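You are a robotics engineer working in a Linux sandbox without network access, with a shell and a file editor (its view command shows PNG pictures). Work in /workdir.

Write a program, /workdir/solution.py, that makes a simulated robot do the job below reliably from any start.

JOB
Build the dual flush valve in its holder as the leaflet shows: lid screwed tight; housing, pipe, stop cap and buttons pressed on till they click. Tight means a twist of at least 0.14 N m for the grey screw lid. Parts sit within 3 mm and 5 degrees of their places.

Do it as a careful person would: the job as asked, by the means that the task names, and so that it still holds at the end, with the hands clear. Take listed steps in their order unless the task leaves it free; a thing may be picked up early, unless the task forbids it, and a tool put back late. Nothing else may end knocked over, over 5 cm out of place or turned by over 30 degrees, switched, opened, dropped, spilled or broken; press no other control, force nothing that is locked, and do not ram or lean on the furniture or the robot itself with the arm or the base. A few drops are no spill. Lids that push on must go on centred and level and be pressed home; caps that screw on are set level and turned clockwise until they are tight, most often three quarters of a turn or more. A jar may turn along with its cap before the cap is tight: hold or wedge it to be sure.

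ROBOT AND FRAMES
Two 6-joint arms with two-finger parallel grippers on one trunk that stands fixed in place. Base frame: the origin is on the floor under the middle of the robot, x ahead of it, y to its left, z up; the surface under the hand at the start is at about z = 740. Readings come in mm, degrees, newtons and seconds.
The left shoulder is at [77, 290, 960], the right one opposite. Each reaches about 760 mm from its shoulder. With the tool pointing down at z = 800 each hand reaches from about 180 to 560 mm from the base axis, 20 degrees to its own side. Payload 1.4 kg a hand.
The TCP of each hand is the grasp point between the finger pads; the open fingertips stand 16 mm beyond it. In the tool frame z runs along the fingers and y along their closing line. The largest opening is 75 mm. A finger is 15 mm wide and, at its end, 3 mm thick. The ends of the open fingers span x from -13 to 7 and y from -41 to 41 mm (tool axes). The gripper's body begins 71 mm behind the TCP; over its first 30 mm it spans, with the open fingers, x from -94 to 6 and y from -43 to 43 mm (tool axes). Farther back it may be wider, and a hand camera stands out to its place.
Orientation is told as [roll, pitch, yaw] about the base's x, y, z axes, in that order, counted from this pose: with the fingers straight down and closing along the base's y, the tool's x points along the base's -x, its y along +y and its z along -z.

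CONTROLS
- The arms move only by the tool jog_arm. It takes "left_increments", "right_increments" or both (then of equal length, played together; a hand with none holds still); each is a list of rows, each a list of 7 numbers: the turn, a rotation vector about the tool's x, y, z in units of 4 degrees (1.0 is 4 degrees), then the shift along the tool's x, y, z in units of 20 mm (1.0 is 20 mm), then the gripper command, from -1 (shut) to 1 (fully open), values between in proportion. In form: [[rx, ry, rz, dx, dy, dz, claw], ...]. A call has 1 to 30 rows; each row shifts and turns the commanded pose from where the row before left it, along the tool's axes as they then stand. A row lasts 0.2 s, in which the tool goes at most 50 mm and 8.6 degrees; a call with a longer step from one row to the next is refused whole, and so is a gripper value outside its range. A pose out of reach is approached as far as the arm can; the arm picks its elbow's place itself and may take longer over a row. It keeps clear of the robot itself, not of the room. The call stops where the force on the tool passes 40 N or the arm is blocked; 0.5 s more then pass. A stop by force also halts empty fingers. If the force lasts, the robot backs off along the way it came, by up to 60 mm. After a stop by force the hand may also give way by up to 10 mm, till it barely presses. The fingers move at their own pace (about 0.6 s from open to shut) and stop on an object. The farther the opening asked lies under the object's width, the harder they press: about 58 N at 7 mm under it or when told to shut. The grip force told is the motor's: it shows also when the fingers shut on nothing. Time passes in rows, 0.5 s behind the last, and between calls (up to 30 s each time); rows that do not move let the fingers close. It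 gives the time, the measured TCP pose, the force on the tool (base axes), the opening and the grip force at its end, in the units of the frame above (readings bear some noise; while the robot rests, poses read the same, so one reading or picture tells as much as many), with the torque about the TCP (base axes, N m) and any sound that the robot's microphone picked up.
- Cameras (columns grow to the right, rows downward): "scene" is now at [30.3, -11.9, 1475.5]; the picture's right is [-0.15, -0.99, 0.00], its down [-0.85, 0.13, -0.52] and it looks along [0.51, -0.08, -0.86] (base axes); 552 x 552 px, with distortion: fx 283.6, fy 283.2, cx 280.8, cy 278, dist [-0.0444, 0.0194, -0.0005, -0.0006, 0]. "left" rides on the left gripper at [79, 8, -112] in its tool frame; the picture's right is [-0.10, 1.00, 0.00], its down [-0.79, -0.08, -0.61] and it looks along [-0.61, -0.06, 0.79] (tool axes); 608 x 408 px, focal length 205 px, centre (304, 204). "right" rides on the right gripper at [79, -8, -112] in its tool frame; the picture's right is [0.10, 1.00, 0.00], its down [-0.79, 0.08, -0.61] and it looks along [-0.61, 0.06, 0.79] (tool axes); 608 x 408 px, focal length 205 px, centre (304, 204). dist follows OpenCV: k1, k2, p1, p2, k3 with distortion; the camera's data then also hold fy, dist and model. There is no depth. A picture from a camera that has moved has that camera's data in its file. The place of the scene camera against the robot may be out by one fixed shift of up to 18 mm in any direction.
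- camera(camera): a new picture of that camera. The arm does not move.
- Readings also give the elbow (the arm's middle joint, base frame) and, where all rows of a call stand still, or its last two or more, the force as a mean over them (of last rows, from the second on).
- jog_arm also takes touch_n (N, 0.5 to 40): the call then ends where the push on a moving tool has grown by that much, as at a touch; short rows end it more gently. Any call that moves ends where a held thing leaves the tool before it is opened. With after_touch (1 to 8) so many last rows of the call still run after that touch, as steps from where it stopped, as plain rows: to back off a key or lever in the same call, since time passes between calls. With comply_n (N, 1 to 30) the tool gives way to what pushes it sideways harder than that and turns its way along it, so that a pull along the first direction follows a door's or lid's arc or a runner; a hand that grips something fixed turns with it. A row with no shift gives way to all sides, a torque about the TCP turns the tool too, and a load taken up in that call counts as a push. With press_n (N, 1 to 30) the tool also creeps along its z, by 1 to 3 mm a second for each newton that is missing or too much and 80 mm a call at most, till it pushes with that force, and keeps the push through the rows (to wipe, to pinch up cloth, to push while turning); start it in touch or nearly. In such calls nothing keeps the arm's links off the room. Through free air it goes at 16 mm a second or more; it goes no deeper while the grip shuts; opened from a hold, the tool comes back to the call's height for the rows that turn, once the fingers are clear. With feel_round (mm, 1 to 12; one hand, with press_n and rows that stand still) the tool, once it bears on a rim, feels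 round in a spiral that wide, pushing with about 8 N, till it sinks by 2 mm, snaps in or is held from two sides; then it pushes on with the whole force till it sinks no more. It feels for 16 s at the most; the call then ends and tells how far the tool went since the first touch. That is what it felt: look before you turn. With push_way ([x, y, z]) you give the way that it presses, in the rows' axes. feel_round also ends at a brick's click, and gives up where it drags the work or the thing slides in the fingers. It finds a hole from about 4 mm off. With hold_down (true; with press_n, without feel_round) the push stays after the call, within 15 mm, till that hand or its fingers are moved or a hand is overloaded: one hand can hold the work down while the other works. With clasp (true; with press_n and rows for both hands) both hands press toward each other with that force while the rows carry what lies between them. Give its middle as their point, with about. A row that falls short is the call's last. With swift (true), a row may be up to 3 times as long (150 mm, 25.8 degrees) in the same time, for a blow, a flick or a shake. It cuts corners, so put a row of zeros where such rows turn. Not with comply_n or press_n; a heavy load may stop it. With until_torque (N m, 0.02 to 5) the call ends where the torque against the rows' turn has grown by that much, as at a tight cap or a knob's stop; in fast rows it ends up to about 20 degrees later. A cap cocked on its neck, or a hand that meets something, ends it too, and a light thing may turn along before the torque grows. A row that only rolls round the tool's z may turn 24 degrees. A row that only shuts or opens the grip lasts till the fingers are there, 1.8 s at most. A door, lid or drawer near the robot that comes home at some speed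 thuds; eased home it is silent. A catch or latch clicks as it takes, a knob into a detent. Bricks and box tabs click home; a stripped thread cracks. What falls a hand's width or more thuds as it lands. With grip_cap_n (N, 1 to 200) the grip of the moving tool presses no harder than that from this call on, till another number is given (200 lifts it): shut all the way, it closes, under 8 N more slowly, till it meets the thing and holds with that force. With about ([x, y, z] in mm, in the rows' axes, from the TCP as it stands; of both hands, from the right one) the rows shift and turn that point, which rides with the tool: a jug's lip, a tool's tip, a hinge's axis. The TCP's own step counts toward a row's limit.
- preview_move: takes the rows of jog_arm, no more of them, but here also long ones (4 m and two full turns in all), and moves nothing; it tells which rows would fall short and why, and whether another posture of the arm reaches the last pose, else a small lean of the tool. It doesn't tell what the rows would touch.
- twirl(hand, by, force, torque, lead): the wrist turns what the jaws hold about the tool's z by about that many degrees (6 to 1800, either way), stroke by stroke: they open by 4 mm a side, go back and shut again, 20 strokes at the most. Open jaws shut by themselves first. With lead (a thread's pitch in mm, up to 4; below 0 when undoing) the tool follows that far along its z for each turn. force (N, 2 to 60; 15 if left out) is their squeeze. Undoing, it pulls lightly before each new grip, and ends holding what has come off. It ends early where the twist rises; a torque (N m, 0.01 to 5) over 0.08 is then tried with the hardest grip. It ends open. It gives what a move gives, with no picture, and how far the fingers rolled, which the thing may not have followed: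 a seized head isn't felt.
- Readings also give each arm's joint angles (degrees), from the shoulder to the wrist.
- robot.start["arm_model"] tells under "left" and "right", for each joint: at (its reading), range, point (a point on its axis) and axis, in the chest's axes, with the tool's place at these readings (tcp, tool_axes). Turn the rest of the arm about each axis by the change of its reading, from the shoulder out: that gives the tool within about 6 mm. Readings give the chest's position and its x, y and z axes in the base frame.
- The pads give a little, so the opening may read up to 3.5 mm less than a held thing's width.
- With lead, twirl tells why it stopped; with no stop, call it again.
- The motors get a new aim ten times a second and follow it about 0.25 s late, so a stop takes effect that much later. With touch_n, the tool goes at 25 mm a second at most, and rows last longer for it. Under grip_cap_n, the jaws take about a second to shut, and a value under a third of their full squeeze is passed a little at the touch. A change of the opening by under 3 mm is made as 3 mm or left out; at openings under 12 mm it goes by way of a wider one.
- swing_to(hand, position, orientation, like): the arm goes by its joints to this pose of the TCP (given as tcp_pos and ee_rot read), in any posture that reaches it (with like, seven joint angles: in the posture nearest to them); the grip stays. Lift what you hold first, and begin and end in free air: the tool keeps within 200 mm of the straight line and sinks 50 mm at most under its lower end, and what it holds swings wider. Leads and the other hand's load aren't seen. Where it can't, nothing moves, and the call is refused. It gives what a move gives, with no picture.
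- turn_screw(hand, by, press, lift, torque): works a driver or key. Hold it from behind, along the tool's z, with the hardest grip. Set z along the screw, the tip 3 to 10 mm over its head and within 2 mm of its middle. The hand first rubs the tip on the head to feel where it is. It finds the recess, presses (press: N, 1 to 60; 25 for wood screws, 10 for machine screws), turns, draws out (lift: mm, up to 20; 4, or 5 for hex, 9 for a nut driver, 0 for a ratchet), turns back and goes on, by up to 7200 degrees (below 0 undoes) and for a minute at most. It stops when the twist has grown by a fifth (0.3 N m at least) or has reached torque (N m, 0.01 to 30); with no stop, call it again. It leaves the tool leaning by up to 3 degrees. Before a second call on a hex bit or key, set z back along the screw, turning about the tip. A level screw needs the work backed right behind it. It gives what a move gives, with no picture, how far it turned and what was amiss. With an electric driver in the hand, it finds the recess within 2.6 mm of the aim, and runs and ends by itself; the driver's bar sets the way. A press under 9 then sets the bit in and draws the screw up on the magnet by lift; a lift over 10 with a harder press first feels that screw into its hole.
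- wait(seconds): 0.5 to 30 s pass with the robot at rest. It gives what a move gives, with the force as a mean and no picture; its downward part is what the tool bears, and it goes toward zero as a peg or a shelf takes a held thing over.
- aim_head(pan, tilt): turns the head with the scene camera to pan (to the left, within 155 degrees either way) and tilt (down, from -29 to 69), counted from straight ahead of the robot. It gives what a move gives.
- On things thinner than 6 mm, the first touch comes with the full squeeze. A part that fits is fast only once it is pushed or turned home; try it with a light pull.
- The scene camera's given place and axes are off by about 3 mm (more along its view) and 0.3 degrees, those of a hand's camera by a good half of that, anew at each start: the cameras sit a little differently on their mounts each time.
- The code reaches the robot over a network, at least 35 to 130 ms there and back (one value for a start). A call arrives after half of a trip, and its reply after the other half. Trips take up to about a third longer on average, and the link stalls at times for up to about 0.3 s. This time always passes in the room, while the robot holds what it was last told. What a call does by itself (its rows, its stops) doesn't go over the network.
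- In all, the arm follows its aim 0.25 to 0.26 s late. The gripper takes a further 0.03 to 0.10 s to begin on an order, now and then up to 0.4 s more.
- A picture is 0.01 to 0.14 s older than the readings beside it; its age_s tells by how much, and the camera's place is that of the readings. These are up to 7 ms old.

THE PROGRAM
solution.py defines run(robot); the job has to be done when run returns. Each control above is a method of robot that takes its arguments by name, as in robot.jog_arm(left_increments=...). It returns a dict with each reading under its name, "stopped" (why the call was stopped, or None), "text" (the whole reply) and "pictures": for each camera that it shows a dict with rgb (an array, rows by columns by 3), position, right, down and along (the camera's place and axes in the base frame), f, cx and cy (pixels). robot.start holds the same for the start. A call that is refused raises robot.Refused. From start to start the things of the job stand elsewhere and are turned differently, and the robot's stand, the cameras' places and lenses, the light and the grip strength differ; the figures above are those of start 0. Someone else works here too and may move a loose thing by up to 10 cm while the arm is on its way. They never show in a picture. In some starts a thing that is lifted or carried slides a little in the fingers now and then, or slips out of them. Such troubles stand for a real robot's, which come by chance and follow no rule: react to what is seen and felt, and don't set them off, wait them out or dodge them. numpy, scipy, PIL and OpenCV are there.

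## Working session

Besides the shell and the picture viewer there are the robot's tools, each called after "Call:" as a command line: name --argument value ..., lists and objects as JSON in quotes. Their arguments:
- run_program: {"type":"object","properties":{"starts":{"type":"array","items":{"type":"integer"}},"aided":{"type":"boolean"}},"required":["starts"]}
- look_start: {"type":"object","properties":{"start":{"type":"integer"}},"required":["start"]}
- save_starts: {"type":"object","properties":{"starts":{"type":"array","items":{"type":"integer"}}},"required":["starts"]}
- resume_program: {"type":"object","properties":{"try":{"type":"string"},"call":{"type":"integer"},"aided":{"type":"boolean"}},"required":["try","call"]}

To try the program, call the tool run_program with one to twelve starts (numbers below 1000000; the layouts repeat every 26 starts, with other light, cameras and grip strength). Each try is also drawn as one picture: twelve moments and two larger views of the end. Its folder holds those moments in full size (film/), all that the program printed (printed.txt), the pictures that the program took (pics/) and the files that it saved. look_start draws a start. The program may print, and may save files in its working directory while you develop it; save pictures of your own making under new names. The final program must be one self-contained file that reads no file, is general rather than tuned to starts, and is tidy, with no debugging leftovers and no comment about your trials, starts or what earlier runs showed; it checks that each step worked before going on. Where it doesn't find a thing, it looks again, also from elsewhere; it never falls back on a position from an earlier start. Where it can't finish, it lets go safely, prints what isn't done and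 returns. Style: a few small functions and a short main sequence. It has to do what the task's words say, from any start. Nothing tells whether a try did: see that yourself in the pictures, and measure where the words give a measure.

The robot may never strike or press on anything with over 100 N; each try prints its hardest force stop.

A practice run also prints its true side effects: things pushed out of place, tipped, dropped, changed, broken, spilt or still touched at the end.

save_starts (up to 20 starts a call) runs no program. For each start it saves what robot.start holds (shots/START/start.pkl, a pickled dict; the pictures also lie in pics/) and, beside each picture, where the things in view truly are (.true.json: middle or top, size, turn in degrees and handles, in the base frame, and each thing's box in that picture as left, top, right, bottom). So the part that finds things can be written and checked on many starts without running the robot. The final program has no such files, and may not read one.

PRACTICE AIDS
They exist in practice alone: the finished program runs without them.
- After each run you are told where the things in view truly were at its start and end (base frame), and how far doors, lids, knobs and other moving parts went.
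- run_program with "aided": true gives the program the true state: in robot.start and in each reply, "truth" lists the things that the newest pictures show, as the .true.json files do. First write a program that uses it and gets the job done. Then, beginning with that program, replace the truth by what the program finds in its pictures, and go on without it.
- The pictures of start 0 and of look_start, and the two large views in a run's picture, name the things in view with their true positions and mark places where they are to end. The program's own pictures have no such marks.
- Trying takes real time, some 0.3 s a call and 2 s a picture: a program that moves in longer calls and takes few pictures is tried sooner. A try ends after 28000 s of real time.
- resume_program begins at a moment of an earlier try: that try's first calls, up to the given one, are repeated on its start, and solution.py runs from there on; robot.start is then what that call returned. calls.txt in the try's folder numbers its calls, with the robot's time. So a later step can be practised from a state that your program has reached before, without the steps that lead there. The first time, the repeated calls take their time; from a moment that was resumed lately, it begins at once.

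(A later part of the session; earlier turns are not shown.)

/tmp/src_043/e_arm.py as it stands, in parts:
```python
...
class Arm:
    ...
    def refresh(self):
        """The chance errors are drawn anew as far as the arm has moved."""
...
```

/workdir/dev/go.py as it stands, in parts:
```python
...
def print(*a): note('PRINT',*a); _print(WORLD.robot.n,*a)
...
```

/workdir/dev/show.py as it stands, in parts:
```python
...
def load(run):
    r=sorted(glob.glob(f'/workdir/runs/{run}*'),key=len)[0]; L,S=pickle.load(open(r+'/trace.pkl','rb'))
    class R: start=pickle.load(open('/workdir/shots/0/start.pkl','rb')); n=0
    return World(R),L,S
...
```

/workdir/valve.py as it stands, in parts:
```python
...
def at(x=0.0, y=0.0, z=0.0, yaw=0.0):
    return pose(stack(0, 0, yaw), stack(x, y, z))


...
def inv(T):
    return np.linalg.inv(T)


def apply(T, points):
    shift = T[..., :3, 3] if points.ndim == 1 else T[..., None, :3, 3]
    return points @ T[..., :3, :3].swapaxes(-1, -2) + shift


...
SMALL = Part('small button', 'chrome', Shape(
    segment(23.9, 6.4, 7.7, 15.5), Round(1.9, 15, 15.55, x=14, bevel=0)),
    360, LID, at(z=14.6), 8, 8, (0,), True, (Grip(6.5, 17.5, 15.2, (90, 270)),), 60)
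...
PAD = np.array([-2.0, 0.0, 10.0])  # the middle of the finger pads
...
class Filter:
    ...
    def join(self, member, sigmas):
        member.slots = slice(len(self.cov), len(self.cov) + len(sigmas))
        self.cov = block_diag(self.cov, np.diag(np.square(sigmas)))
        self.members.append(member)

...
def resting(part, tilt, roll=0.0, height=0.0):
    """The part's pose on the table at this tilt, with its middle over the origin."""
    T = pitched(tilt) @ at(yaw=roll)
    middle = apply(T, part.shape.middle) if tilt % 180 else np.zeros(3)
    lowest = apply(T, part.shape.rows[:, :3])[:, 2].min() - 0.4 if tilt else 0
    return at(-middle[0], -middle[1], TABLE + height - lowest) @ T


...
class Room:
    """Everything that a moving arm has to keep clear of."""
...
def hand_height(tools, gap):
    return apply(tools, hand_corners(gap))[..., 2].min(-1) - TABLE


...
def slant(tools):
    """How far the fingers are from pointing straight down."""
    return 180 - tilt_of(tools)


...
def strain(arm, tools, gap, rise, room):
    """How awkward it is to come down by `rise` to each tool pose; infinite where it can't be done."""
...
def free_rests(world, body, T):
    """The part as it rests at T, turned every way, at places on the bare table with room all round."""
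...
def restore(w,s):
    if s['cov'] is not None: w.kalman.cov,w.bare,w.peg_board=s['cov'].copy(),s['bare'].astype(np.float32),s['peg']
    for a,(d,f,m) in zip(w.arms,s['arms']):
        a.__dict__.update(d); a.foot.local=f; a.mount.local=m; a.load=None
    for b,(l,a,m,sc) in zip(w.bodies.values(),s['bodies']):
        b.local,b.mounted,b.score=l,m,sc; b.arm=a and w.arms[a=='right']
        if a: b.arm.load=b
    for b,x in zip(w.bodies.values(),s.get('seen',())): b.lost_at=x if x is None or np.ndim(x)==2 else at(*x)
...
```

View /workdir/v/a.png

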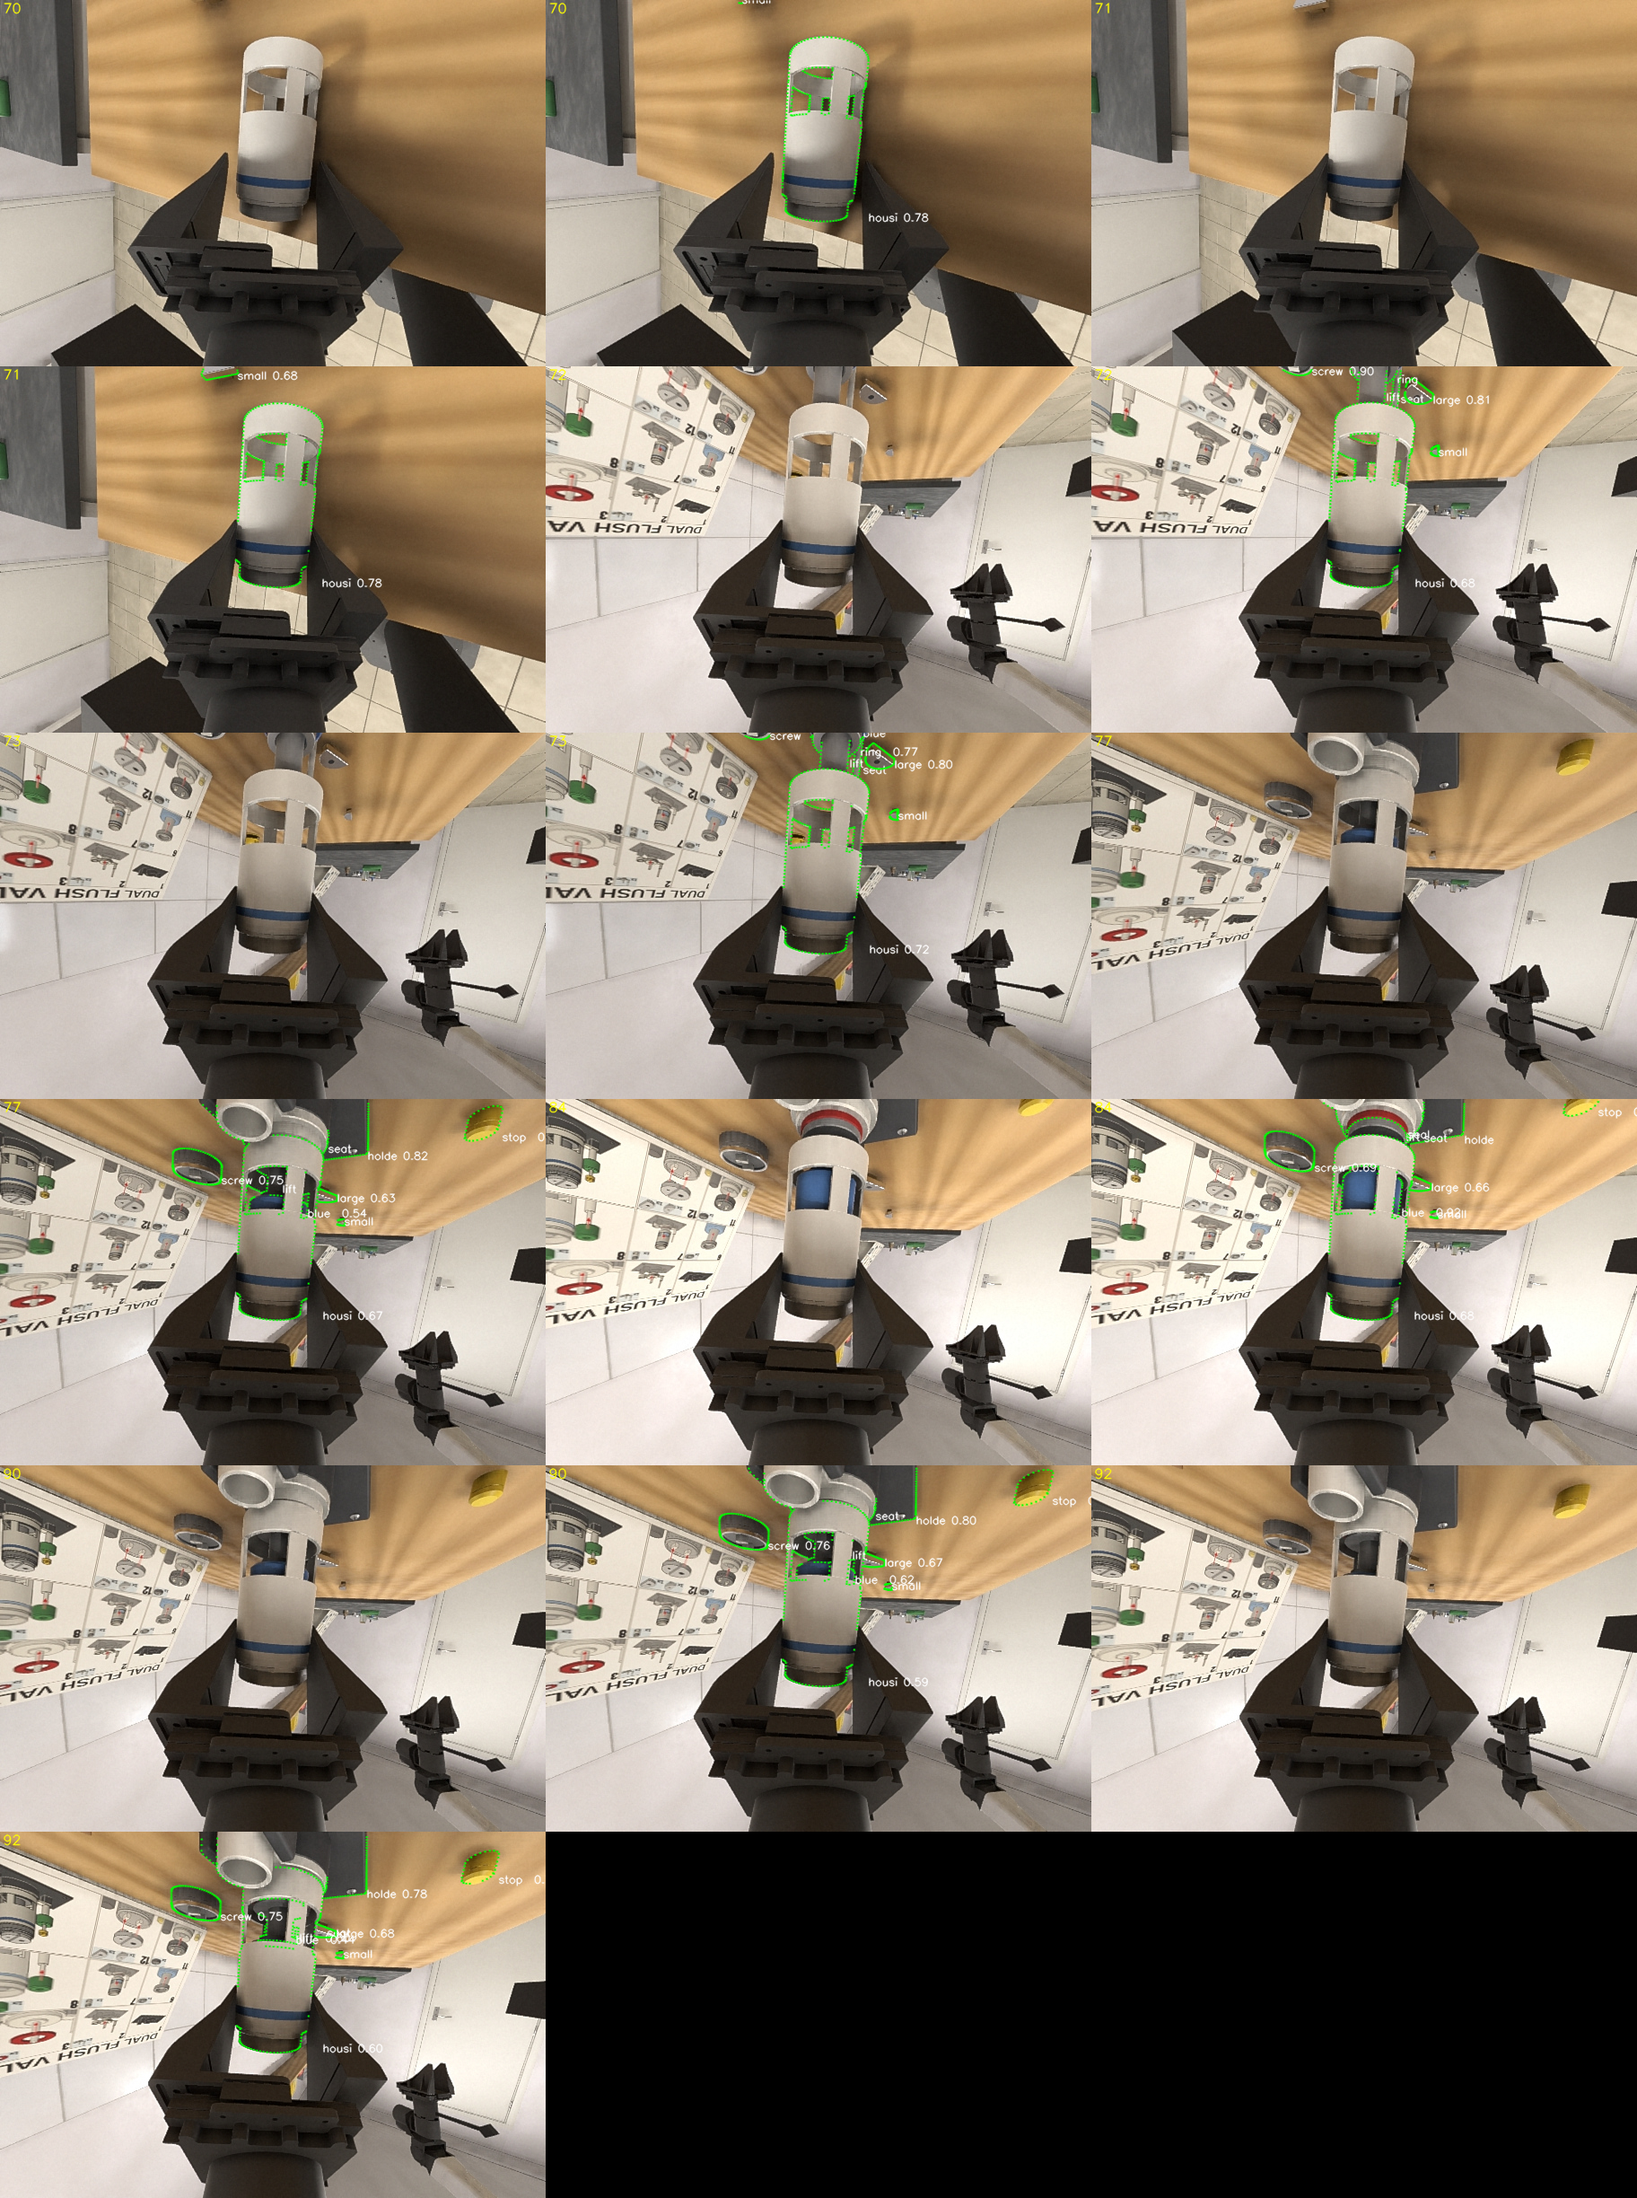

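```bash
cd /workdir; cat > /tmp/a.py <<'E'
import pickle,numpy as np,collections
np.set_printoptions(suppress=True,precision=2,linewidth=200)
R=pickle.load(open('/tmp/roll.pkl','rb'))
F=np.array([r[6] for r in R]);G=np.array([r[7] for r in R]);z=np.array([r[3] for r in R]);h=np.array([r[2] for r in R]);err=np.array([r[5] for r in R])
for name,k in (('held high',h&(z>60)),('held 20-60',h&(z>20)&(z<=60)),('held low',h&(z<=20)),('free',~h)):
    print(name,k.sum(),'whole',np.nanpercentile((F[:,0]-F[:,1:].max(1))[k],[0,2,10,50]),'posts',np.nanpercentile((G[:,0]-G[:,1:].max(1))[k],[0,2,10,50]),'true score',np.nanpercentile(G[k,0],[0,2,10,50]),'nan',np.isnan(G[k]).any(1).sum())
by=collections.defaultdict(list)
for r in R: by[r[0]].append(r)
for run,rs in by.items():
    if max(abs(r[5]) for r in rs)>3.5 or min(r[7][0]-max(r[7][1:]) for r in rs)<0: print(run,' '.join('%d:z%d e%d %d/%d'%(r[1],r[3],r[5],100*np.nan_to_num(r[6][0]-max(r[6][1:])),100*np.nan_to_num(r[7][0]-max(r[7][1:])))+' |' for r in rs))
E
python /tmp/a.py
```

```text
held high 94 whole [0.   0.01 0.04 0.08] posts [-0.06  0.05  0.13  0.26] true score [0.39 0.44 0.56 0.73] nan 0
held 20-60 1 whole [-0.01 -0.01 -0.01 -0.01] posts [0.21 0.21 0.21 0.21] true score [0.81 0.81 0.81 0.81] nan 0
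held low 303 whole [-0.02  0.    0.01  0.06] posts [-0.05  0.04  0.12  0.27] true score [0.38 0.47 0.64 0.75] nan 9
free 142 whole [-0.06 -0.03 -0.01  0.05] posts [0.01 0.04 0.13 0.29] true score [0.14 0.4  0.52 0.74] nan 46
044_start140 72:z118 e-1 8/20 | 73:z112 e0 7/13 | 74:z14 e-1 0/13 | 75:z10 e0 -1/15 | 76:z10 e0 0/15 | 77:z9 e-1 1/13 | 78:z8 e0 1/17 | 79:z7 e0 2/9 | 80:z10 e0 3/17 | 81:z10 e0 1/19 | 82:z8 e0 2/13 | 83:z8 e0 1/18 | 84:z25 e0 0/21 | 85:z8 e0 0/17 | 86:z9 e0 0/11 | 87:z8 e0 1/10 | 88:z8 e0 0/15 | 89:z7 e0 2/18 | 90:z9 e1 1/3 | 91:z8 e1 2/1 | 92:z2 e-21 2/1 | 93:z0 e-20 5/1 | 94:z0 e-20 0/0 |
042_start116 73:z123 e5 9/26 | 74:z110 e5 8/28 | 75:z14 e5 7/35 | 76:z9 e4 7/34 | 77:z8 e4 7/37 | 78:z9 e4 7/36 | 79:z1 e4 8/32 | 80:z0 e0 6/34 | 81:z0 e0 0/0 |
042_start121 86:z125 e-1 2/5 | 87:z112 e0 1/-5 | 88:z14 e0 -1/0 | 89:z9 e-1 0/0 | 90:z3 e0 0/0 | 91:z0 e-2 -2/0 | 92:z0 e-2 -4/0 |
039_start102 70:z-5 e0 2/-5 | 71:z-30 e0 5/16 | 72:z-30 e0 6/36 | 73:z-30 e0 6/39 | 74:z5 e0 7/46 | 75:z129 e0 7/40 | 76:z113 e0 7/36 | 77:z13 e0 5/28 | 78:z10 e0 5/29 | 79:z1 e0 6/28 | 80:z0 e0 7/31 | 81:z1 e0 6/30 |
039_start108 66:z-1 e0 4/6 | 67:z-30 e0 0/-11 | 68:z-30 e0 0/0 | 69:z-30 e0 -2/0 | 70:z4 e0 0/0 | 71:z129 e0 0/12 | 72:z111 e0 3/17 | 73:z13 e0 3/26 | 74:z9 e0 3/25 | 75:z1 e0 5/25 | 76:z0 e0 3/21 | 77:z0 e0 4/6 |
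034_start71 70:z120 e-21 7/30 | 71:z111 e-22 9/34 | 72:z12 e-23 1/18 | 73:z8 e-23 5/28 | 74:z10 e-23 5/24 | 75:z1 e-23 6/31 | 76:z0 e-23 5/21 | 77:z0 e-23 0/0 |
```

```bash
cd /workdir; f=runs/044_start74/trace.txt; awk '/== state small/{p=1} p' $f | sed -e 's/   look/ L/; s/\.0\b//g; s/  */ /g; s/\[ /[/g; s/ \]/]/g; s/\. / /g; s/\.\]/]/g' | cut -c1-170 | head -70; tail -8 runs/044_start140/trace.txt | cut -c1-200; cat src/i_plans.py; sed -n '/^class Shape/,/def distance/p' src/a_geometry.py
```

```text
522 p123 == state small button
522 p123 plan small button left tilt 0 [15.2 0 12.5] [354.9 15]
525 p124 L small button 0.71 base None gap 32 err [5.3 5.1 3.6] true [477, 310, 748] 0 -164.00
528 p125 L small button 0.79 base None gap 32 err [5.4 5.1 3.6] true [477, 310, 748] 0 -164.00
530 p126 L small button 0.84 base None gap 32 err [5.4 5 3.6] true [477, 310, 748] 0 -164.00
531 p126 shut 0 -> 16.80
533 p127 L small button 0.85 base None gap 17 err [4.7 4.7 3.8] true [477, 310, 782] 0 -164.00
536 p128 L small button 0.82 base 1.01 gap 17 err [2.7 3.6 3.5] true [366, 11, 784] 1 2.00
541 p128 plan small button right tilt 15 [15.2 0 14] False
545 p129 L small button 0.80 base None gap 33 err [2.7 5.1 3.9] true [368, 10, 748] 0 1.00
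548 p130 L small button 0.77 base None gap 33 err [2.6 5.1 3.9] true [368, 10, 748] 0 1.00
551 p131 L small button 0.76 base None gap 33 err [2.6 5.2 3.9] true [368, 10, 748] 0 1.00
552 p131 shut 0 -> 16.90
554 p132 L small button 0.70 base None gap 17 err [3.1 5.5 3.6] true [365, 8, 782] 1 1.00
555 p132 said ['stopped in row 5 (right hand): the held thing left the tool; the commanded pose is now the measured one']
556 p132 PRINT Trying again: stopped in row 5 (right hand): the held thing left the tool; the commanded pose is now the measured one.
572 p136 TROUBLE in plan no arm can bring the small button to its place
572 p136 PRINT Trying again: no arm can bring the small button to its place.
610 p152 TROUBLE in plan no arm can bring the small button to its place
610 p152 PRINT Trying again: no arm can bring the small button to its place.
614 p153 plan small button right tilt 48 [15.2 0 15.3] [430.1 -270]
616 p154 L small button 0.69 base None gap 34 JUMP 23.25 err [314.3 -329.7 -1.5] true [408, 98, 749] 90 -85.00
616 p154 PRINT Trying again: the small button lies differently.
619 p154 TROUBLE in plan no arm can bring the small button to its place
619 p154 PRINT Trying again: no arm can bring the small button to its place.
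634 p160 TROUBLE in plan no arm can bring the small button to its place
634 p160 PRINT Trying again: no arm can bring the small button to its place.
638 p161 plan small button right tilt 48 [15.2 0 15.3] [430.1 -270]
640 p162 L small button 0.62 base None gap 33 err [317.5 -353.3 1.4] true [408, 98, 749] 90 -85.00
644 p163 L small button 0.50 base None gap 33 err [316.8 -352.9 1.3] true [408, 98, 749] 90 -85.00
654 p164 L small button 0.49 base None gap 33 err [316.6 -352.4 1.4] true [408, 98, 749] 90 -85.00
656 p164 shut 0 -> 0.00
658 p164 PRINT Trying again: the fingers missed the small button.
667 p167 TROUBLE in plan no arm can bring the small button to its place
667 p167 PRINT Trying again: no arm can bring the small button to its place.
693 p178 plan small button right tilt 23 [15.2 0 14.5] [399.9 -270]
697 p179 L small button 0.55 base None gap 34 err [1.8 3.4 4.3] true [408, 98, 749] 90 -85.00
701 p180 L small button 0.51 base None gap 34 err [1.4 3.5 4.4] true [408, 98, 749] 90 -85.00
703 p181 L small button 0.34 base None gap 34 err [1.4 3.5 4.4] true [408, 98, 749] 90 -85.00
703 p181 PRINT Trying again: the small button is not where it was.
732 p192 plan small button left tilt 45 [15.2 0 15.3] False
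734 p193 L small button 0.54 base None gap 35 JUMP 6.43 err [3.1 3.7 1.6] true [408, 98, 749] 90 -85.00
734 p193 PRINT Trying again: the small button lies differently.
737 p193 plan small button right tilt 7 [15.2 0 13] [399.9 -270]
741 p194 L small button 0.42 base None gap 34 err [3.1 3.7 1.6] true [408, 98, 749] 90 -85.00
741 p194 PRINT Trying again: the small button is not where it was.
798 p218 PRINT Stopped: the small button was not found.
802 p218 PRINT Not done: small button, large button
2523 p511   slide [ 0.8 -3.9  1.1]
2524 p512    look small button 0.88 base 0.53 gap 17 off [ 0.9 -5.2  1.4] err [ 3.2 -5.5  2. ] true [502.0, -19.0, 900.0] 9 -76.00
2524 p512 PRINT Trying again: the small button does not go on.
2526 p512   slide [ 1.7 -3.8 30.8]
2526 p512 PRINT Trying again: there is no room to set the small button down.
2527 p512 PRINT Trying again: there is no room to set the small button down.
2527 p512 PRINT Stopped: the small button could not be mounted.
2529 p512 PRINT Not done: small button, large button
# ---------------------------------------------------------------- choosing grasps

YAWS = np.arange(0, 360, 15)
DETOUR = 6.0  # the cost of setting a part down to take it anew


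@dataclass
class Grasp:
    arm: Arm
    T: np.ndarray  # the tool's pose in the part's frame
    width: float
    rise: float    # how far over it the fingers clear the part


def crowding(clearance):
    return np.where(clearance > -1.5, 16 * np.exp(-clearance.clip(-2) / 2.2), np.inf)


def slant(tools):
    """How far the fingers are from pointing straight down."""
    return 180 - tilt_of(tools)


@lru_cache(maxsize=None)
def grasps(part, lying=False):
    """For each grip, its tool poses in the part's frame by yaw and tilt, and what each costs.

    From along its axis a camera can't tell how a round part leans, nor from the side where a chrome one is."""
    tilts = np.arange(-142.5, 143, 7.5) if lying else np.r_[-45:40:7.5, 42:61:3]
    lean = pitched(180 - tilts) @ pose(shift=-PAD)
    lean = at(z=(-apply(lean, FINGERTIP)[..., 2].min(1)).clip(6, 9)) @ lean
    poses = np.array([at(grip.x, 0, grip.z, YAWS)[:, None] @ lean for grip in part.grips])
    costs = np.array([np.where(np.isin(YAWS, grip.yaws or YAWS), grip.cost, np.inf) for grip in part.grips])
    off_axis = angle_between(apply(poses, CAMERA_BODY) - part.shape.middle, UP)
    costs = costs[..., None] + (part.symmetry < 360) * part.shape.high[2] / 20 * np.exp(-(off_axis / 18) ** 2)
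    costs += (part.colour == 'chrome') * ((off_axis - 60).clip(0) / 20) ** 2
    for grip, tools, cost in zip(part.grips, poses, costs):
        for rise in (0, 15, 30):
            points = apply(inv(at(z=rise) @ tools), part.shape.cloud[:400])
            cost += crowding(hand_distance(points, grip.width + 14, 0).min(-1)) / 3
    return poses, costs


def strain(arm, tools, gap, rise, room):
    """How awkward it is to come down by `rise` to each tool pose; infinite where it can't be done."""
    flat = tools.reshape(-1, 4, 4)
    cost = np.full(len(flat), np.inf)
    ok = np.flatnonzero((slant(flat) < 66) & (hand_height(flat, gap) > 0.5))
    ok = ok[leeway(arm.joints_for(flat[ok])) > 1.5]
    free = np.minimum(leeway(arm.joints_for(flat[ok])), leeway(arm.joints_for(lifted(flat[ok], rise))) + 1)
    ok, free = ok[free > 1.5], free[free > 1.5]
    if len(ok):
        stages = [lifted(flat[ok], z) for z in np.linspace(0, rise, int(rise / 20) + 2)]
        clear = [room.for_hand(arm, stage, gap) for stage in stages]
        clear += [room.for_arm(arm, arm.joints_for(stage)) for stage in (stages[0], stages[-1])]
        clear += [apply(flat[ok], CAMERA_BODY)[:, 2] - TABLE - 20]
        lean = (slant(flat[ok]) / 45) ** 2 + (flat[ok, 2, 1] / 0.3) ** 2
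        cost[ok] = 8 / free + lean + crowding(np.min(clear, axis=0))
    return cost.reshape(tools.shape[:-2])


def rise_over(part, T, grip):
    return max(36, apply(T, part.shape.cloud)[:, 2].max() - apply(T, np.array([grip.x, 0, grip.z]))[2] + 14)


def taking(room, arm, part, T, tools, grip):
    """The cost of taking the part at T with each of these tool poses, given in its own frame."""
    return strain(arm, T @ tools, min(grip.width + 16, WIDEST), rise_over(part, T, grip), room)


def home_yaws(part):
    return YAWS[YAWS % (part.symmetry or 15) == 0]


def blindness(world, arm, tools, target, body):
    """The cost of each tool pose from which the target is hidden, or near which there has been trouble."""
    eyes = apply(tools, arm.mount.local[:3, 3]).reshape(-1, 3)
    hidden = [shape.hides(apply(inv(T), eyes), apply(inv(T), target)) for shape, T in world.others([body], np.eye(4))]
    tried = sum(3 * np.exp(-(length(eyes - eye) / 60) ** 2) for eye in body.bad_views)
    return (5 * np.any(hidden, axis=0) + tried).reshape(tools.shape[:-2])


def mounting(world, arm, part, tools, width):
    """The cost of mounting the part with each tool pose, and the height over its place at which to let go."""
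    body, heights = world.bodies[part], np.array(part.release)
    room = Room(world, body)
    costs = np.array([strain(arm, at(z=z) @ tools, width + 8, part.entry + 22 - z, room) + z / 15 for z in heights])
    blind = blindness(world, arm, at(z=part.snug + 5) @ tools, apply(world.home(part), UP * (part.snug + 2)), body)
    return costs.min(0) + blind + (slant(tools) / (20 if part.clicks else 40)) ** 2, heights[costs.argmin(0)]


def free_rests(world, body, T):
    """The part as it rests at T, turned every way, at places on the bare table with room all round."""
    room = cv2.distanceTransform(np.uint8(world.bare > 0.5), cv2.DIST_L2, 5) * 5
    need = 45 if tilt_of(T) < 45 else 15 + body.shape.reach
    spots = GRID[::3, ::3][room[::3, ::3] > need]
    clear = Room(world, body).nearest(spots + 15 * UP)
    spots, clear = spots[clear > need + 10], clear[clear > need + 10]
    reach = np.min([length((spots - arm.foot.local[:3, 3])[:, :2]) for arm in world.arms], axis=0)
    merit = clear.clip(0, 90) - 0.3 * np.abs(reach - 420) - 0.1 * length(spots - world.bodies[HOLDER].T[:3, 3])
    chosen = []
    for spot in spots[np.argsort(-merit)]:
        if len(chosen) < 8 and all(length(spot - other) > 80 for other in chosen):
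            chosen.append(spot)
    T = at(*-apply(T, body.shape.middle)[:2]) @ T
    return np.array([at(x, y, 0, YAWS) @ T for x, y, _ in chosen]).reshape(-1, 4, 4)


def plan(world, body):
    """The grasp for the part's next move, and the pose to set it down at if it can't go home at once."""
    part, room = body.part, Room(world)
    poses, costs = grasps(part, tilt_of(body.T) > 45)

    def table(rate):
        """Costs by arm, grip, yaw and tilt."""
        return np.array([[rate(arm, tools, grip) for grip, tools in zip(part.grips, poses)]
                         for arm in world.arms]) + costs

    take = table(lambda arm, tools, grip: taking(room, arm, part, body.T, tools, grip)
                 + 2.5 * blindness(world, arm, body.T @ tools, body.centre, body))
    give = table(lambda arm, tools, grip: mounting(world, arm, part, world.home(part) @ tools, grip.width)[0])
    give = np.min([np.roll(give, -yaw // 15, axis=2) for yaw in home_yaws(part)], axis=0)
    total, rest = take + give, None
    if total.min() > 2 * DETOUR:
        total, rest = by_detour(world, body, table, take, give)
    if np.isinf(total.min()):
        body.forget()
        raise Trouble(f'no arm can bring the {part.name} to its place')
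    arm, grip, yaw, tilt = np.unravel_index(total.argmin(), total.shape)
    T, grip = poses[grip, yaw, tilt], part.grips[grip]
    return Grasp(world.arms[arm], T, grip.width, rise_over(part, body.T, grip)), rest


def by_detour(world, body, table, take, give):
    """The cost of each first grasp if the part may be set down on its way, and the best first resting pose."""
    room, rests = Room(world, body), free_rests(world, body, resting(body.part, 0))

    def stop(rest):
        return table(lambda arm, tools, grip: taking(room, arm, body.part, rest, tools, grip))

    stops = [np.roll(first, -turn, axis=2) for first in map(stop, rests[::len(YAWS)]) for turn in range(len(YAWS))]
    if tilt_of(body.T) > 45:
        lying = free_rests(world, body, body.T)[::2]
        rests, stops = np.vstack([rests, lying]), stops + [stop(rest) for rest in lying]
    if not stops:
        return take + give, None
    stops, onward = np.reshape(stops, (len(rests), -1)), give.ravel()
    for _ in range(3):
        through = stops + (stops + onward).min(1, keepdims=True) + DETOUR
        onward = np.minimum(give.ravel(), through.min(0))
    best = np.argmin(take.ravel() + onward)
    rest = None if onward[best] == give.flat[best] else rests[through[:, best].argmin()]
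    return take + onward.reshape(take.shape), rest
class Shape:
    """A union of solids."""

    def __init__(self, *solids):
        self.solids = solids
        rows = np.vstack([s.edges() for s in solids])
        self.rows = rows[~self.seams(rows)]
        self.low, self.high = self.rows[:, :3].min(0) - 1, self.rows[:, :3].max(0) + 1
        self.middle = (self.low + self.high) / 2
        self.reach = length(self.rows[:, :3] - self.middle).max() + 1
        self.size = np.median(self.high - self.low) / 2

    def distance(self, p):
```

```bash
cd /workdir; sed -n '/def land/,/def dip/p' src/e_arm.py; cat > /tmp/a.py <<'E'
import sys; sys.path.insert(0,'/workdir/dev'); sys.path.insert(0,'/workdir')
from show import *
np.set_printoptions(suppress=True,precision=1,linewidth=200)
w,L,S=load('044_start140'); restore(w,S['small button']); restore(w,L[-1]['state']); b=w.bodies[SMALL]; arm=b.arm; arm.refresh()
rests=free_rests(w,b,resting(SMALL,0)); tools=rests@inv(b.local)
print(len(rests),slant(tools)[:3],hand_height(tools,arm.gap+14)[:3],apply(inv(b.local),PAD))
for z in (2,4,6,10): print(z,np.isfinite(strain(arm,at(z=z)@tools,arm.gap+14,36,Room(w))).sum())
E
python /tmp/a.py; python dev/dropstat.py 2>&1 | tail -30 | cut -c1-220
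```

```text
    def land(self, T, tip, height=16):
        """Backs off and comes straight down to T with the point `tip`, leaning so that no joint stands still."""
        q = self.joints_for(T)
        over = self.joints_for(lifted(T, height) @ pose(shift=tip) @ pose(LEANS) @ pose(shift=-tip))
        merit = (np.abs(over - q) / [1, 1.5, 1.5, 1.5, 1.5, 1.5]).clip(0, 1) + 0.2 * (np.sign(q - over) == self.way)
        over = over[np.argmax(merit.sum(1) - 0.15 * length(LEANS) + leeway(over).clip(None, 0))]
        back = np.linspace(self.q, over, 3) + 0.7 * FRICTION * np.sign(over - self.q)
        self.way = np.sign(q - over)
        short = self.send(np.vstack([back, np.linspace(over, q, 6) + FRICTION * self.way]) + self.sag, rest=1)
        if short and not self.is_at(T, tip, (8, 8)):
            raise Trouble('the arm cannot get there')

    def is_at(self, T, tip, within, way=UP):
        """Whether `tip` is that near to its place at T: beside the line along `way`, and in height."""
        miss = apply(self.tool, tip) - apply(T, tip)
        return length(miss - miss[2] * way) < within[0] and abs(miss[2]) < within[1]

    def settle(self, T, tip, within=(1.5, 1.5), way=UP):
        """Lands at T, again and again with a corrected aim, until `tip` is near enough."""
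        for turn in range(9):
            self.land(T, tip)
            gain = np.clip(length(apply(self.tool, tip) - apply(T, tip)) / 3, 0.3, 0.8)
            self.sag = (self.sag + gain * (self.joints_for(T) - self.q)).clip(-3, 3)
            if self.is_at(T, tip, np.multiply(within, 1 + turn / 8), way):
                break

    def rates(self, tip):
        """How the point `tip` moves for a degree of each joint."""
        return self.tool[:3, :3] @ (adjoint(pose(shift=tip)) @ jacobian(self.q))[3:]

    def dip(self, tip, depth):
192 [57.6 57.6 57.6] [-1.2 -1.2 -1.2] [15.4  3.1 17.1]
2 0
4 0
6 63
10 63
```

```bash
cd /workdir; cat src/e_arm.py; sed -n 1,200p src/h_paths.py
```

```text
# ---------------------------------------------------------------- moving an arm

ROW_UNITS = np.array([4, 4, 4, 20, 20, 20])
FRICTION = np.array([0.3, 1.35, 0.6, 0.55, 0.55, 0.55])  # degrees by which a moving joint trails its command
LEANS = stack(*np.meshgrid(*[np.linspace(-2.4, 2.4, 5)] * 3)).reshape(-1, 3)


def camera_pose(shot):
    axes = np.column_stack([shot['right'], shot['down'], shot['along']])
    return pose(Rotation.from_matrix(axes).as_rotvec(degrees=True), shot['position'])


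def joint_line(a, b, step):
    """Joint angles from a to b, with the tool going about `step` mm from one to the next."""
    tools = forward(np.linspace(a, b, 9))
    moves = twist(inv(tools[:-1]) @ tools[1:])
    count = int(8 * np.maximum(length(moves[:, 3:]), 5.5 * length(moves[:, :3])).max() / step) + 1
    return np.linspace(a, b, count + 1)[1:]


class Arm:
    """One arm: its calibration, and moves that make up for the friction in its soft joints."""

    PLAY = 0.12  # how far a joint's true angle strays from the calibrated one

    def __init__(self, robot, kalman, name):
        self.robot, self.kalman, self.name = robot, kalman, name
        self.side = 1 if name == 'left' else -1
        self.nominal = at(60, 300 * self.side, 960)
        self.heard = ''  # the replies, with their sounds, since the fingers last took hold of something
        self.read(robot.start)
        self.aim, self.command, self.seen_at = self.q, forward(self.q), self.q
        self.opening, self.load, self.load_gap = WIDEST, None, 0
        self.way, self.sag = np.zeros(6), np.array([0, -0.2, -0.15, 0, 0, 0])
        self.foot = Link(kalman, self.nominal, [0.5] * 3 + [8] * 3)
        mount = inv(self.foot.local @ forward(self.q)) @ camera_pose(robot.start['pictures'][name])
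        self.mount = Link(kalman, mount, [0.2, 0.2, 0.2, 1, 1, 2])
        self.errors = np.zeros((5, 6))
        kalman.join(self, np.r_[[1, 1, 1, 3, 2, 2], np.repeat([1, 0.7, 0.15, self.PLAY], 6)])

    def read(self, reply):
        """Takes the joint angles, refined by the finer reading of the tool's position."""
        a = reply[self.name + '_joint angles']
        q = np.array([-self.side * a[0], a[1], a[3], a[4], self.side * (a[5] - 90), self.side * a[6]])
        miss = apply(inv(self.nominal @ forward(q)), np.array(reply[self.name + '_tcp_pos']))
        self.q = q + np.linalg.pinv(jacobian(q)[3:], 0.05) @ miss
        self.gap, self.torque = reply[self.name + '_finger_gap'], reply[self.name + '_torque'][2]
        self.heard += reply['text']

    def causes(self, q):
        """What each joint's error is proportional to: offset, gravity, gearing, backlash and chance."""
        upper, lower, hand = (np.radians(np.cumsum(q[..., 1:4], -1) - [0, 104, 180])[..., i] for i in range(3))
        wrist = -0.12 * np.sin(hand)
        elbow = wrist + 0.25 * np.cos(lower)
        gravity = stack(0, elbow + 0.45 * np.sin(upper), elbow, wrist, 0, 0)
        return stack(1, gravity, np.radians(q - [0, 40, 70, 60, 0, 0]), self.way, 1)

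    def error(self, q):
        return (self.causes(q) * self.errors.T).sum(-1)

    def nudge(self, step):
        self.errors = self.errors + step.reshape(5, 6)

    def tool_at(self, q):
        return self.foot.local @ forward(q + self.error(q))

    def joints_for(self, T):
        """What the joints read when the tool truly is at T."""
        q = inverse(inv(self.foot.local) @ T)
        return q - self.error(q - self.errors[0])

    @property
    def tool(self):
        return self.tool_at(self.q)

    @property
    def pads(self):
        """A frame between the finger pads, with y along their closing line and x level."""
        T = self.tool @ pose(shift=PAD)
        return T @ pitched(np.degrees(np.arctan2(T[2, 0], T[2, 2])))

    def frame(self):
        q = self.q + self.error(self.q)
        J = np.zeros((6, len(self.kalman.cov)))
        J[:, self.slots] = np.hstack([jacobian(q) * cause for cause in self.causes(self.q).T])
        return self.foot.own() @ Frame(forward(q), J)

    def camera(self):
        return self.frame() @ self.mount.own()

    def refresh(self):
        """The chance errors are drawn anew as far as the arm has moved."""
        keep = np.exp(-np.abs(self.q - self.seen_at).max() / 3 - 0.05)
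        slots = slice(self.slots.stop - 6, self.slots.stop)
        self.kalman.redefine(slots, keep * np.eye(len(self.kalman.cov))[slots],
                             (1 - keep ** 2) * self.PLAY ** 2 * np.eye(6))
        self.errors[-1] *= keep
        self.seen_at = self.q

    def row(self, aim):
        """The next row, which takes the commanded pose to these joint angles."""
        step = (twist(inv(self.command) @ forward(aim)) / ROW_UNITS).round(2)
        self.aim, self.command = aim, nudged(self.command, step * ROW_UNITS)
        return [*step.tolist(), 2 * self.opening / WIDEST - 1]

    def send(self, aims, rest=0, **options):
        """Plays commanded joint angles, one for each row. Returns whether a row was out of reach."""
        aims = np.clip(aims, LOWEST - [0, 1, 4, 0.5, 0.5, 0.5], HIGHEST + 0.5)
        rows = [self.row(q) for aim in [*aims] + [aims[-1]] * rest for q in joint_line(self.aim, aim, 44)]
        short = False
        for first in range(0, len(rows), 30):
            reply = self.robot.jog_arm(**{self.name + '_increments': rows[first:first + 30]}, **options)
            self.read(reply)
            short |= 'out of reach' in reply['text']
            if self.load and self.load.part.clicks and ('snap' in self.heard or 'click' in self.heard):
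                self.load.clicked = True
            if reply['stopped']:
                self.resume()
                raise Trouble(reply['stopped'])
        if short:
            self.resume()
        return short

    def resume(self):
        """Where the commanded pose is unknown, as after a stop, sets it to where the tool is."""
        self.aim, self.command = self.q, forward(self.q)
        T = self.nominal @ self.command
        angles = Rotation.from_matrix((T @ pitched(180))[:3, :3]).as_euler('xyz', degrees=True)
        with suppress(self.robot.Refused):
            self.read(self.robot.swing_to(hand=self.name, position=T[:3, 3].tolist(), orientation=angles.tolist()))

    def follow(self, path, rest=1, push=0, **options):
        """Takes the joints through the path, each led by its friction; `push` adds to the commanded angles."""
        last, aims = self.q, []
        for q in path:
            moves = np.abs(q - last) > 0.4 * FRICTION.clip(0, 0.6)
            self.way, last = np.where(moves, np.sign(q - last), self.way), np.where(moves, q, last)
            aims.append(q + self.sag + FRICTION * self.way)
        self.send(np.array(aims) + push, rest, **options)

    def slide(self, T, step=8, **options):
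        """Goes straight to T."""
        self.follow(self.joints_for(between(self.tool, T, step)), **options)

    def land(self, T, tip, height=16):
        """Backs off and comes straight down to T with the point `tip`, leaning so that no joint stands still."""
        q = self.joints_for(T)
        over = self.joints_for(lifted(T, height) @ pose(shift=tip) @ pose(LEANS) @ pose(shift=-tip))
        merit = (np.abs(over - q) / [1, 1.5, 1.5, 1.5, 1.5, 1.5]).clip(0, 1) + 0.2 * (np.sign(q - over) == self.way)
        over = over[np.argmax(merit.sum(1) - 0.15 * length(LEANS) + leeway(over).clip(None, 0))]
        back = np.linspace(self.q, over, 3) + 0.7 * FRICTION * np.sign(over - self.q)
        self.way = np.sign(q - over)
        short = self.send(np.vstack([back, np.linspace(over, q, 6) + FRICTION * self.way]) + self.sag, rest=1)
        if short and not self.is_at(T, tip, (8, 8)):
            raise Trouble('the arm cannot get there')

    def is_at(self, T, tip, within, way=UP):
        """Whether `tip` is that near to its place at T: beside the line along `way`, and in height."""
        miss = apply(self.tool, tip) - apply(T, tip)
        return length(miss - miss[2] * way) < within[0] and abs(miss[2]) < within[1]

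    def settle(self, T, tip, within=(1.5, 1.5), way=UP):
        """Lands at T, again and again with a corrected aim, until `tip` is near enough."""
        for turn in range(9):
            self.land(T, tip)
            gain = np.clip(length(apply(self.tool, tip) - apply(T, tip)) / 3, 0.3, 0.8)
            self.sag = (self.sag + gain * (self.joints_for(T) - self.q)).clip(-3, 3)
            if self.is_at(T, tip, np.multiply(within, 1 + turn / 8), way):
                break

    def rates(self, tip):
        """How the point `tip` moves for a degree of each joint."""
        return self.tool[:3, :3] @ (adjoint(pose(shift=tip)) @ jacobian(self.q))[3:]

    def dip(self, tip, depth):
        """Lowers the tool by the shoulder alone. Friction holds the other joints exactly where they are."""
        aim = self.aim - 0.7 * FRICTION * self.way
        aim[1] = self.aim[1] + FRICTION[1] * (1 - self.way[1]) - depth / self.rates(tip)[2, 1]
        self.way[1] = 1
        self.send(np.linspace(self.aim, aim, 3)[1:], rest=1)

    def thrust(self, force, tip):
        """What has to be added to the commanded angles for the point `tip` to push with this force."""
        return force @ self.rates(tip) / RAD / STIFFNESS

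    def fingers(self, opening, squeeze=30):
        self.opening = min(opening, WIDEST)
        self.send([self.aim], rest=1, grip_cap_n=squeeze)
# ---------------------------------------------------------------- room to move

ROUND_ABOUT = [((0, 0), 0), ((-50, 60), 60), ((-50, -60), -60), ((70, 0), 0)]  # shifts and turns of views on a spot


def bench(world):
    """The holder's pose, turned so that its y points away from the robot."""
    T = world.bodies[HOLDER].T
    return T @ at(yaw=180 * (T[0, 1] < 0))


def leaflet_cloud(world):
    """A slope behind the holder that covers the leaning leaflet, except where the table is seen to be bare."""
    x, z = np.meshgrid(np.arange(-290.0, 320, 12), np.arange(0.0, 280, 12))
    cloud = apply(bench(world), stack(x, 175 + 0.55 * z, z).reshape(-1, 3))
    unknown = np.all([world.bare < 0.5] + [length(GRID - body.centre) > body.shape.reach + 25
                                           for body in world.known()], axis=0)
    covered = cv2.dilate(cv2.erode(np.float32(unknown), np.ones((13, 13))), np.ones((17, 17)))
    return cloud[sample(1 - covered, (cloud - GRID[0, 0])[:, 1::-1] / 5) < 0.5]


class Room:
    """Everything that a moving arm has to keep clear of."""

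    def __init__(self, world, *but):
        clouds = [apply(body.T, body.shape.cloud) for body in world.known() if body not in but and not body.arm]
        clouds += [apply(body.lost_at, body.shape.cloud) for body in world.bodies.values()
                   if not body.known and body.lost_at is not None]
        if world.bodies[HOLDER].known:
            clouds.append(leaflet_cloud(world))
        self.points = np.vstack(clouds + [world.peg_board, np.zeros((1, 3))])
        self.tree = cKDTree(self.points)

    def nearest(self, points):
        return self.tree.query(points, distance_upper_bound=100)[0].clip(0, 100)

    def for_hand(self, arm, tools, gap):
        """How far the hand is from the nearest thing on the table, for each pose."""
        corners = apply(tools, hand_corners(gap))
        low, high = corners.min(1) - 25, corners.max(1) + 25
        points = self.points[((self.points > low.min(0)) & (self.points < high.max(0))).all(1)]
        which, point = np.nonzero(((points > low[:, None]) & (points < high[:, None])).all(2))
        local = np.einsum('ni,nij->nj', points[point] - tools[which, :3, 3], tools[which, :3, :3])
        clear = np.full(len(tools), 25.0)
        np.minimum.at(clear, which, hand_distance(local, gap, arm.side))
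        return clear

    def for_arm(self, arm, q):
        """The same for the forearm and the wrist, and between the hand and the robot's trunk."""
        _, _, elbow, wrist, knuckle, _, tool = joint_frames(q)
        line = np.linspace(elbow[:, :3, 3], wrist[:, :3, 3], 5, axis=1)
        spots = apply(arm.foot.local, np.concatenate([line, apply(knuckle, np.array([(0.0, 0, 0), (65, 0, 0)]))], 1))
        trunk = TRUNK.distance(apply(arm.nominal @ tool, hand_corners(WIDEST)))
        return np.minimum(self.nearest(spots).min(1) - 45, trunk.min(1))

    def clearance(self, arm, q):
        """Least room about the arm and its load, for each set of joint angles."""
        tools, gap = arm.tool_at(q), max(arm.gap, arm.opening)
        clear = [self.for_hand(arm, tools, gap), self.for_arm(arm, q), hand_height(tools, gap)]
        if arm.load:
            points = apply(tools @ arm.load.local, arm.load.shape.cloud[:100])
            clear += [self.nearest(points).min(1) - 3, points[..., 2].min(1) - TABLE]
        return np.min(clear, axis=0)


def hand_height(tools, gap):
    return apply(tools, hand_corners(gap))[..., 2].min(-1) - TABLE


def raised(q):
    """The same posture lifted by ever more, from the shoulder alone or drawn in as well."""
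    lifts = [(0, 0), (7, 0), (15, 0), (25, 0), (38, 0), (14, 9), (29, 18), (48, 30), (15, 16), (30, 30)]
    return [(q + [0, -shoulder, elbow, 0, 0, 0]).clip(LOWEST, HIGHEST) for shoulder, elbow in lifts]


def route(world, arm, goal):
    """Joint angles on a way to the goal that keeps clear of everything, lifting no more than is needed."""
    room, start = Room(world), arm.q
    ends = arm.tool_at(np.array([start, goal]))[:, :3, 3]
    allowed = room.clearance(arm, np.array([start, goal])) - 2

    def shortfall(a, b):
        q = joint_line(a, b, 20)
        away = length(arm.tool_at(q)[:, None, :3, 3] - ends)
        return max(0, (np.minimum(24, (allowed + 0.25 * away).min(1)) - room.clearance(arm, q)).max())

    ups = [(shortfall(start, q), i, q) for i, q in enumerate(raised(start))]
    downs = [(shortfall(goal, q), i, q) for i, q in enumerate(raised(goal))]
    best = (np.inf, None)
    for up, down in sorted(((u, d) for u in ups for d in downs),
                           key=lambda ud: abs(ud[0][2] - start).sum() + abs(ud[1][2] - goal).sum()):
        if max(up[0], down[0]) < best[0]:
            best = min(best, (max(up[0], down[0], shortfall(up[2], down[2])), [start, up[2], down[2], goal]),
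                       key=lambda item: item[0])
    if best[0] > 17:
        raise Trouble('there is no clear way for the arm')
    legs = [joint_line(a, b, 32) for a, b in zip(best[1], best[1][1:]) if np.any(a != b)]
    return np.vstack([np.vstack([leg, leg[-1]]) for leg in legs] or [goal])


def park(world, arm):
    """Folds the arm away to its own side."""
    folded = np.array([50 * arm.side, -5, 98, 72, 0, 0])
    if np.abs(arm.q - folded).max() > 6:
        arm.follow(route(world, arm, folded), rest=0)


def travel(world, arm, q):
    for other in world.arms:
        if other is not arm:
            park(world, other)
    arm.follow(route(world, arm, q), rest=2)


def view(world, target, distance, turn):
    """Brings a hand camera to where it sees the target, as steeply as may be. Returns that arm, or None."""
    grids = np.meshgrid(np.arange(-90, 91, 15), np.arange(-10, 51, 5), (1, 1.2, 1.4), (-0.25, 0.05))
    offset, tilt, far, aside = (grid.ravel() for grid in grids)
    cost = np.abs(tilt + 8) + 70 * far + 0.3 * np.abs(offset - turn) + 50 * aside
    back = distance * far[:, None] * unit(stack(aside, 0, 1))
    room, choices = Room(world), []
    for arm in world.arms:
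        tools = at(*target, TABLE, heading(target - arm.foot.local[:2, 3]) + offset) @ pitched(180 - tilt)
        q = arm.joints_for(tools @ pose(shift=-arm.mount.local[:3, 3] - back))
        choices += [(cost[i] + 0.1 * abs(q[i, 0]), arm, q[i]) for i in np.flatnonzero(leeway(q) > 4)]
    for _, arm, q in sorted(choices, key=lambda choice: choice[0]):
        if room.clearance(arm, q[None])[0] > 24:
            with suppress(Trouble):
                travel(world, arm, q)
                return arm
            break
    return None


def look_at(world, target, turn=0):
    """Searches about a spot on the table for all parts that are not yet surely found."""
    arm = view(world, target, 285, turn)
    if arm:
        world.look(arm, [body for body in world.bodies.values() if body.score < 0.9 and not body.mounted])


def find_holder(world):
    holder = world.bodies[HOLDER]
    for arm in world.arms:
        world.look(arm, [holder])
    for turn in (0, 50, -50):
        for y in (0, -200, 200, -100, 100, -300, 300):
            arm = holder.score < (FOUND if turn else 0.8) and view(world, np.array([440.0, y]), 300, turn)
            if arm:
                world.look(arm, [holder])
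    if not holder.known:
        raise Trouble('the holder was not found')


def bench_spots(world, across):
    return apply(bench(world), np.array([(x, y, 0.0) for x in across for y in (-130, 70)]))[:, :2]


def locate(world, *bodies):
    """Looks for parts until all are known: about where they were lost, then all over the table from other sides."""
    lost = [body.lost_at[:2, 3] for body in bodies if body.lost_at is not None]
    views = [(spot + shift, turn) for spot in lost for shift, turn in ROUND_ABOUT]
    views += [(spot, turn) for turn in (45, -45) for spot in bench_spots(world, (0, 200, 400, -200, -400))]
    for spot, turn in views:
        if not all(body.known for body in bodies):
            look_at(world, spot, turn)
    return all(body.known for body in bodies)


def survey(world):
    """Finds the holder, the parts and the peg board that two of them lie on."""
    find_holder(world)
    for spot in bench_spots(world, (290, 100, -100, -290)):
        look_at(world, spot)
    locate(world, *world.bodies.values())
    world.bodies[HOLDER].mounted = True
    washer, pipe = world.bodies[WASHER], world.bodies[PIPE]
    if washer.known and pipe.known:
        world.peg_board = apply(at(*washer.centre[:2], TABLE, heading(pipe.centre - washer.centre)), PEG_BOARD.cloud)
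```

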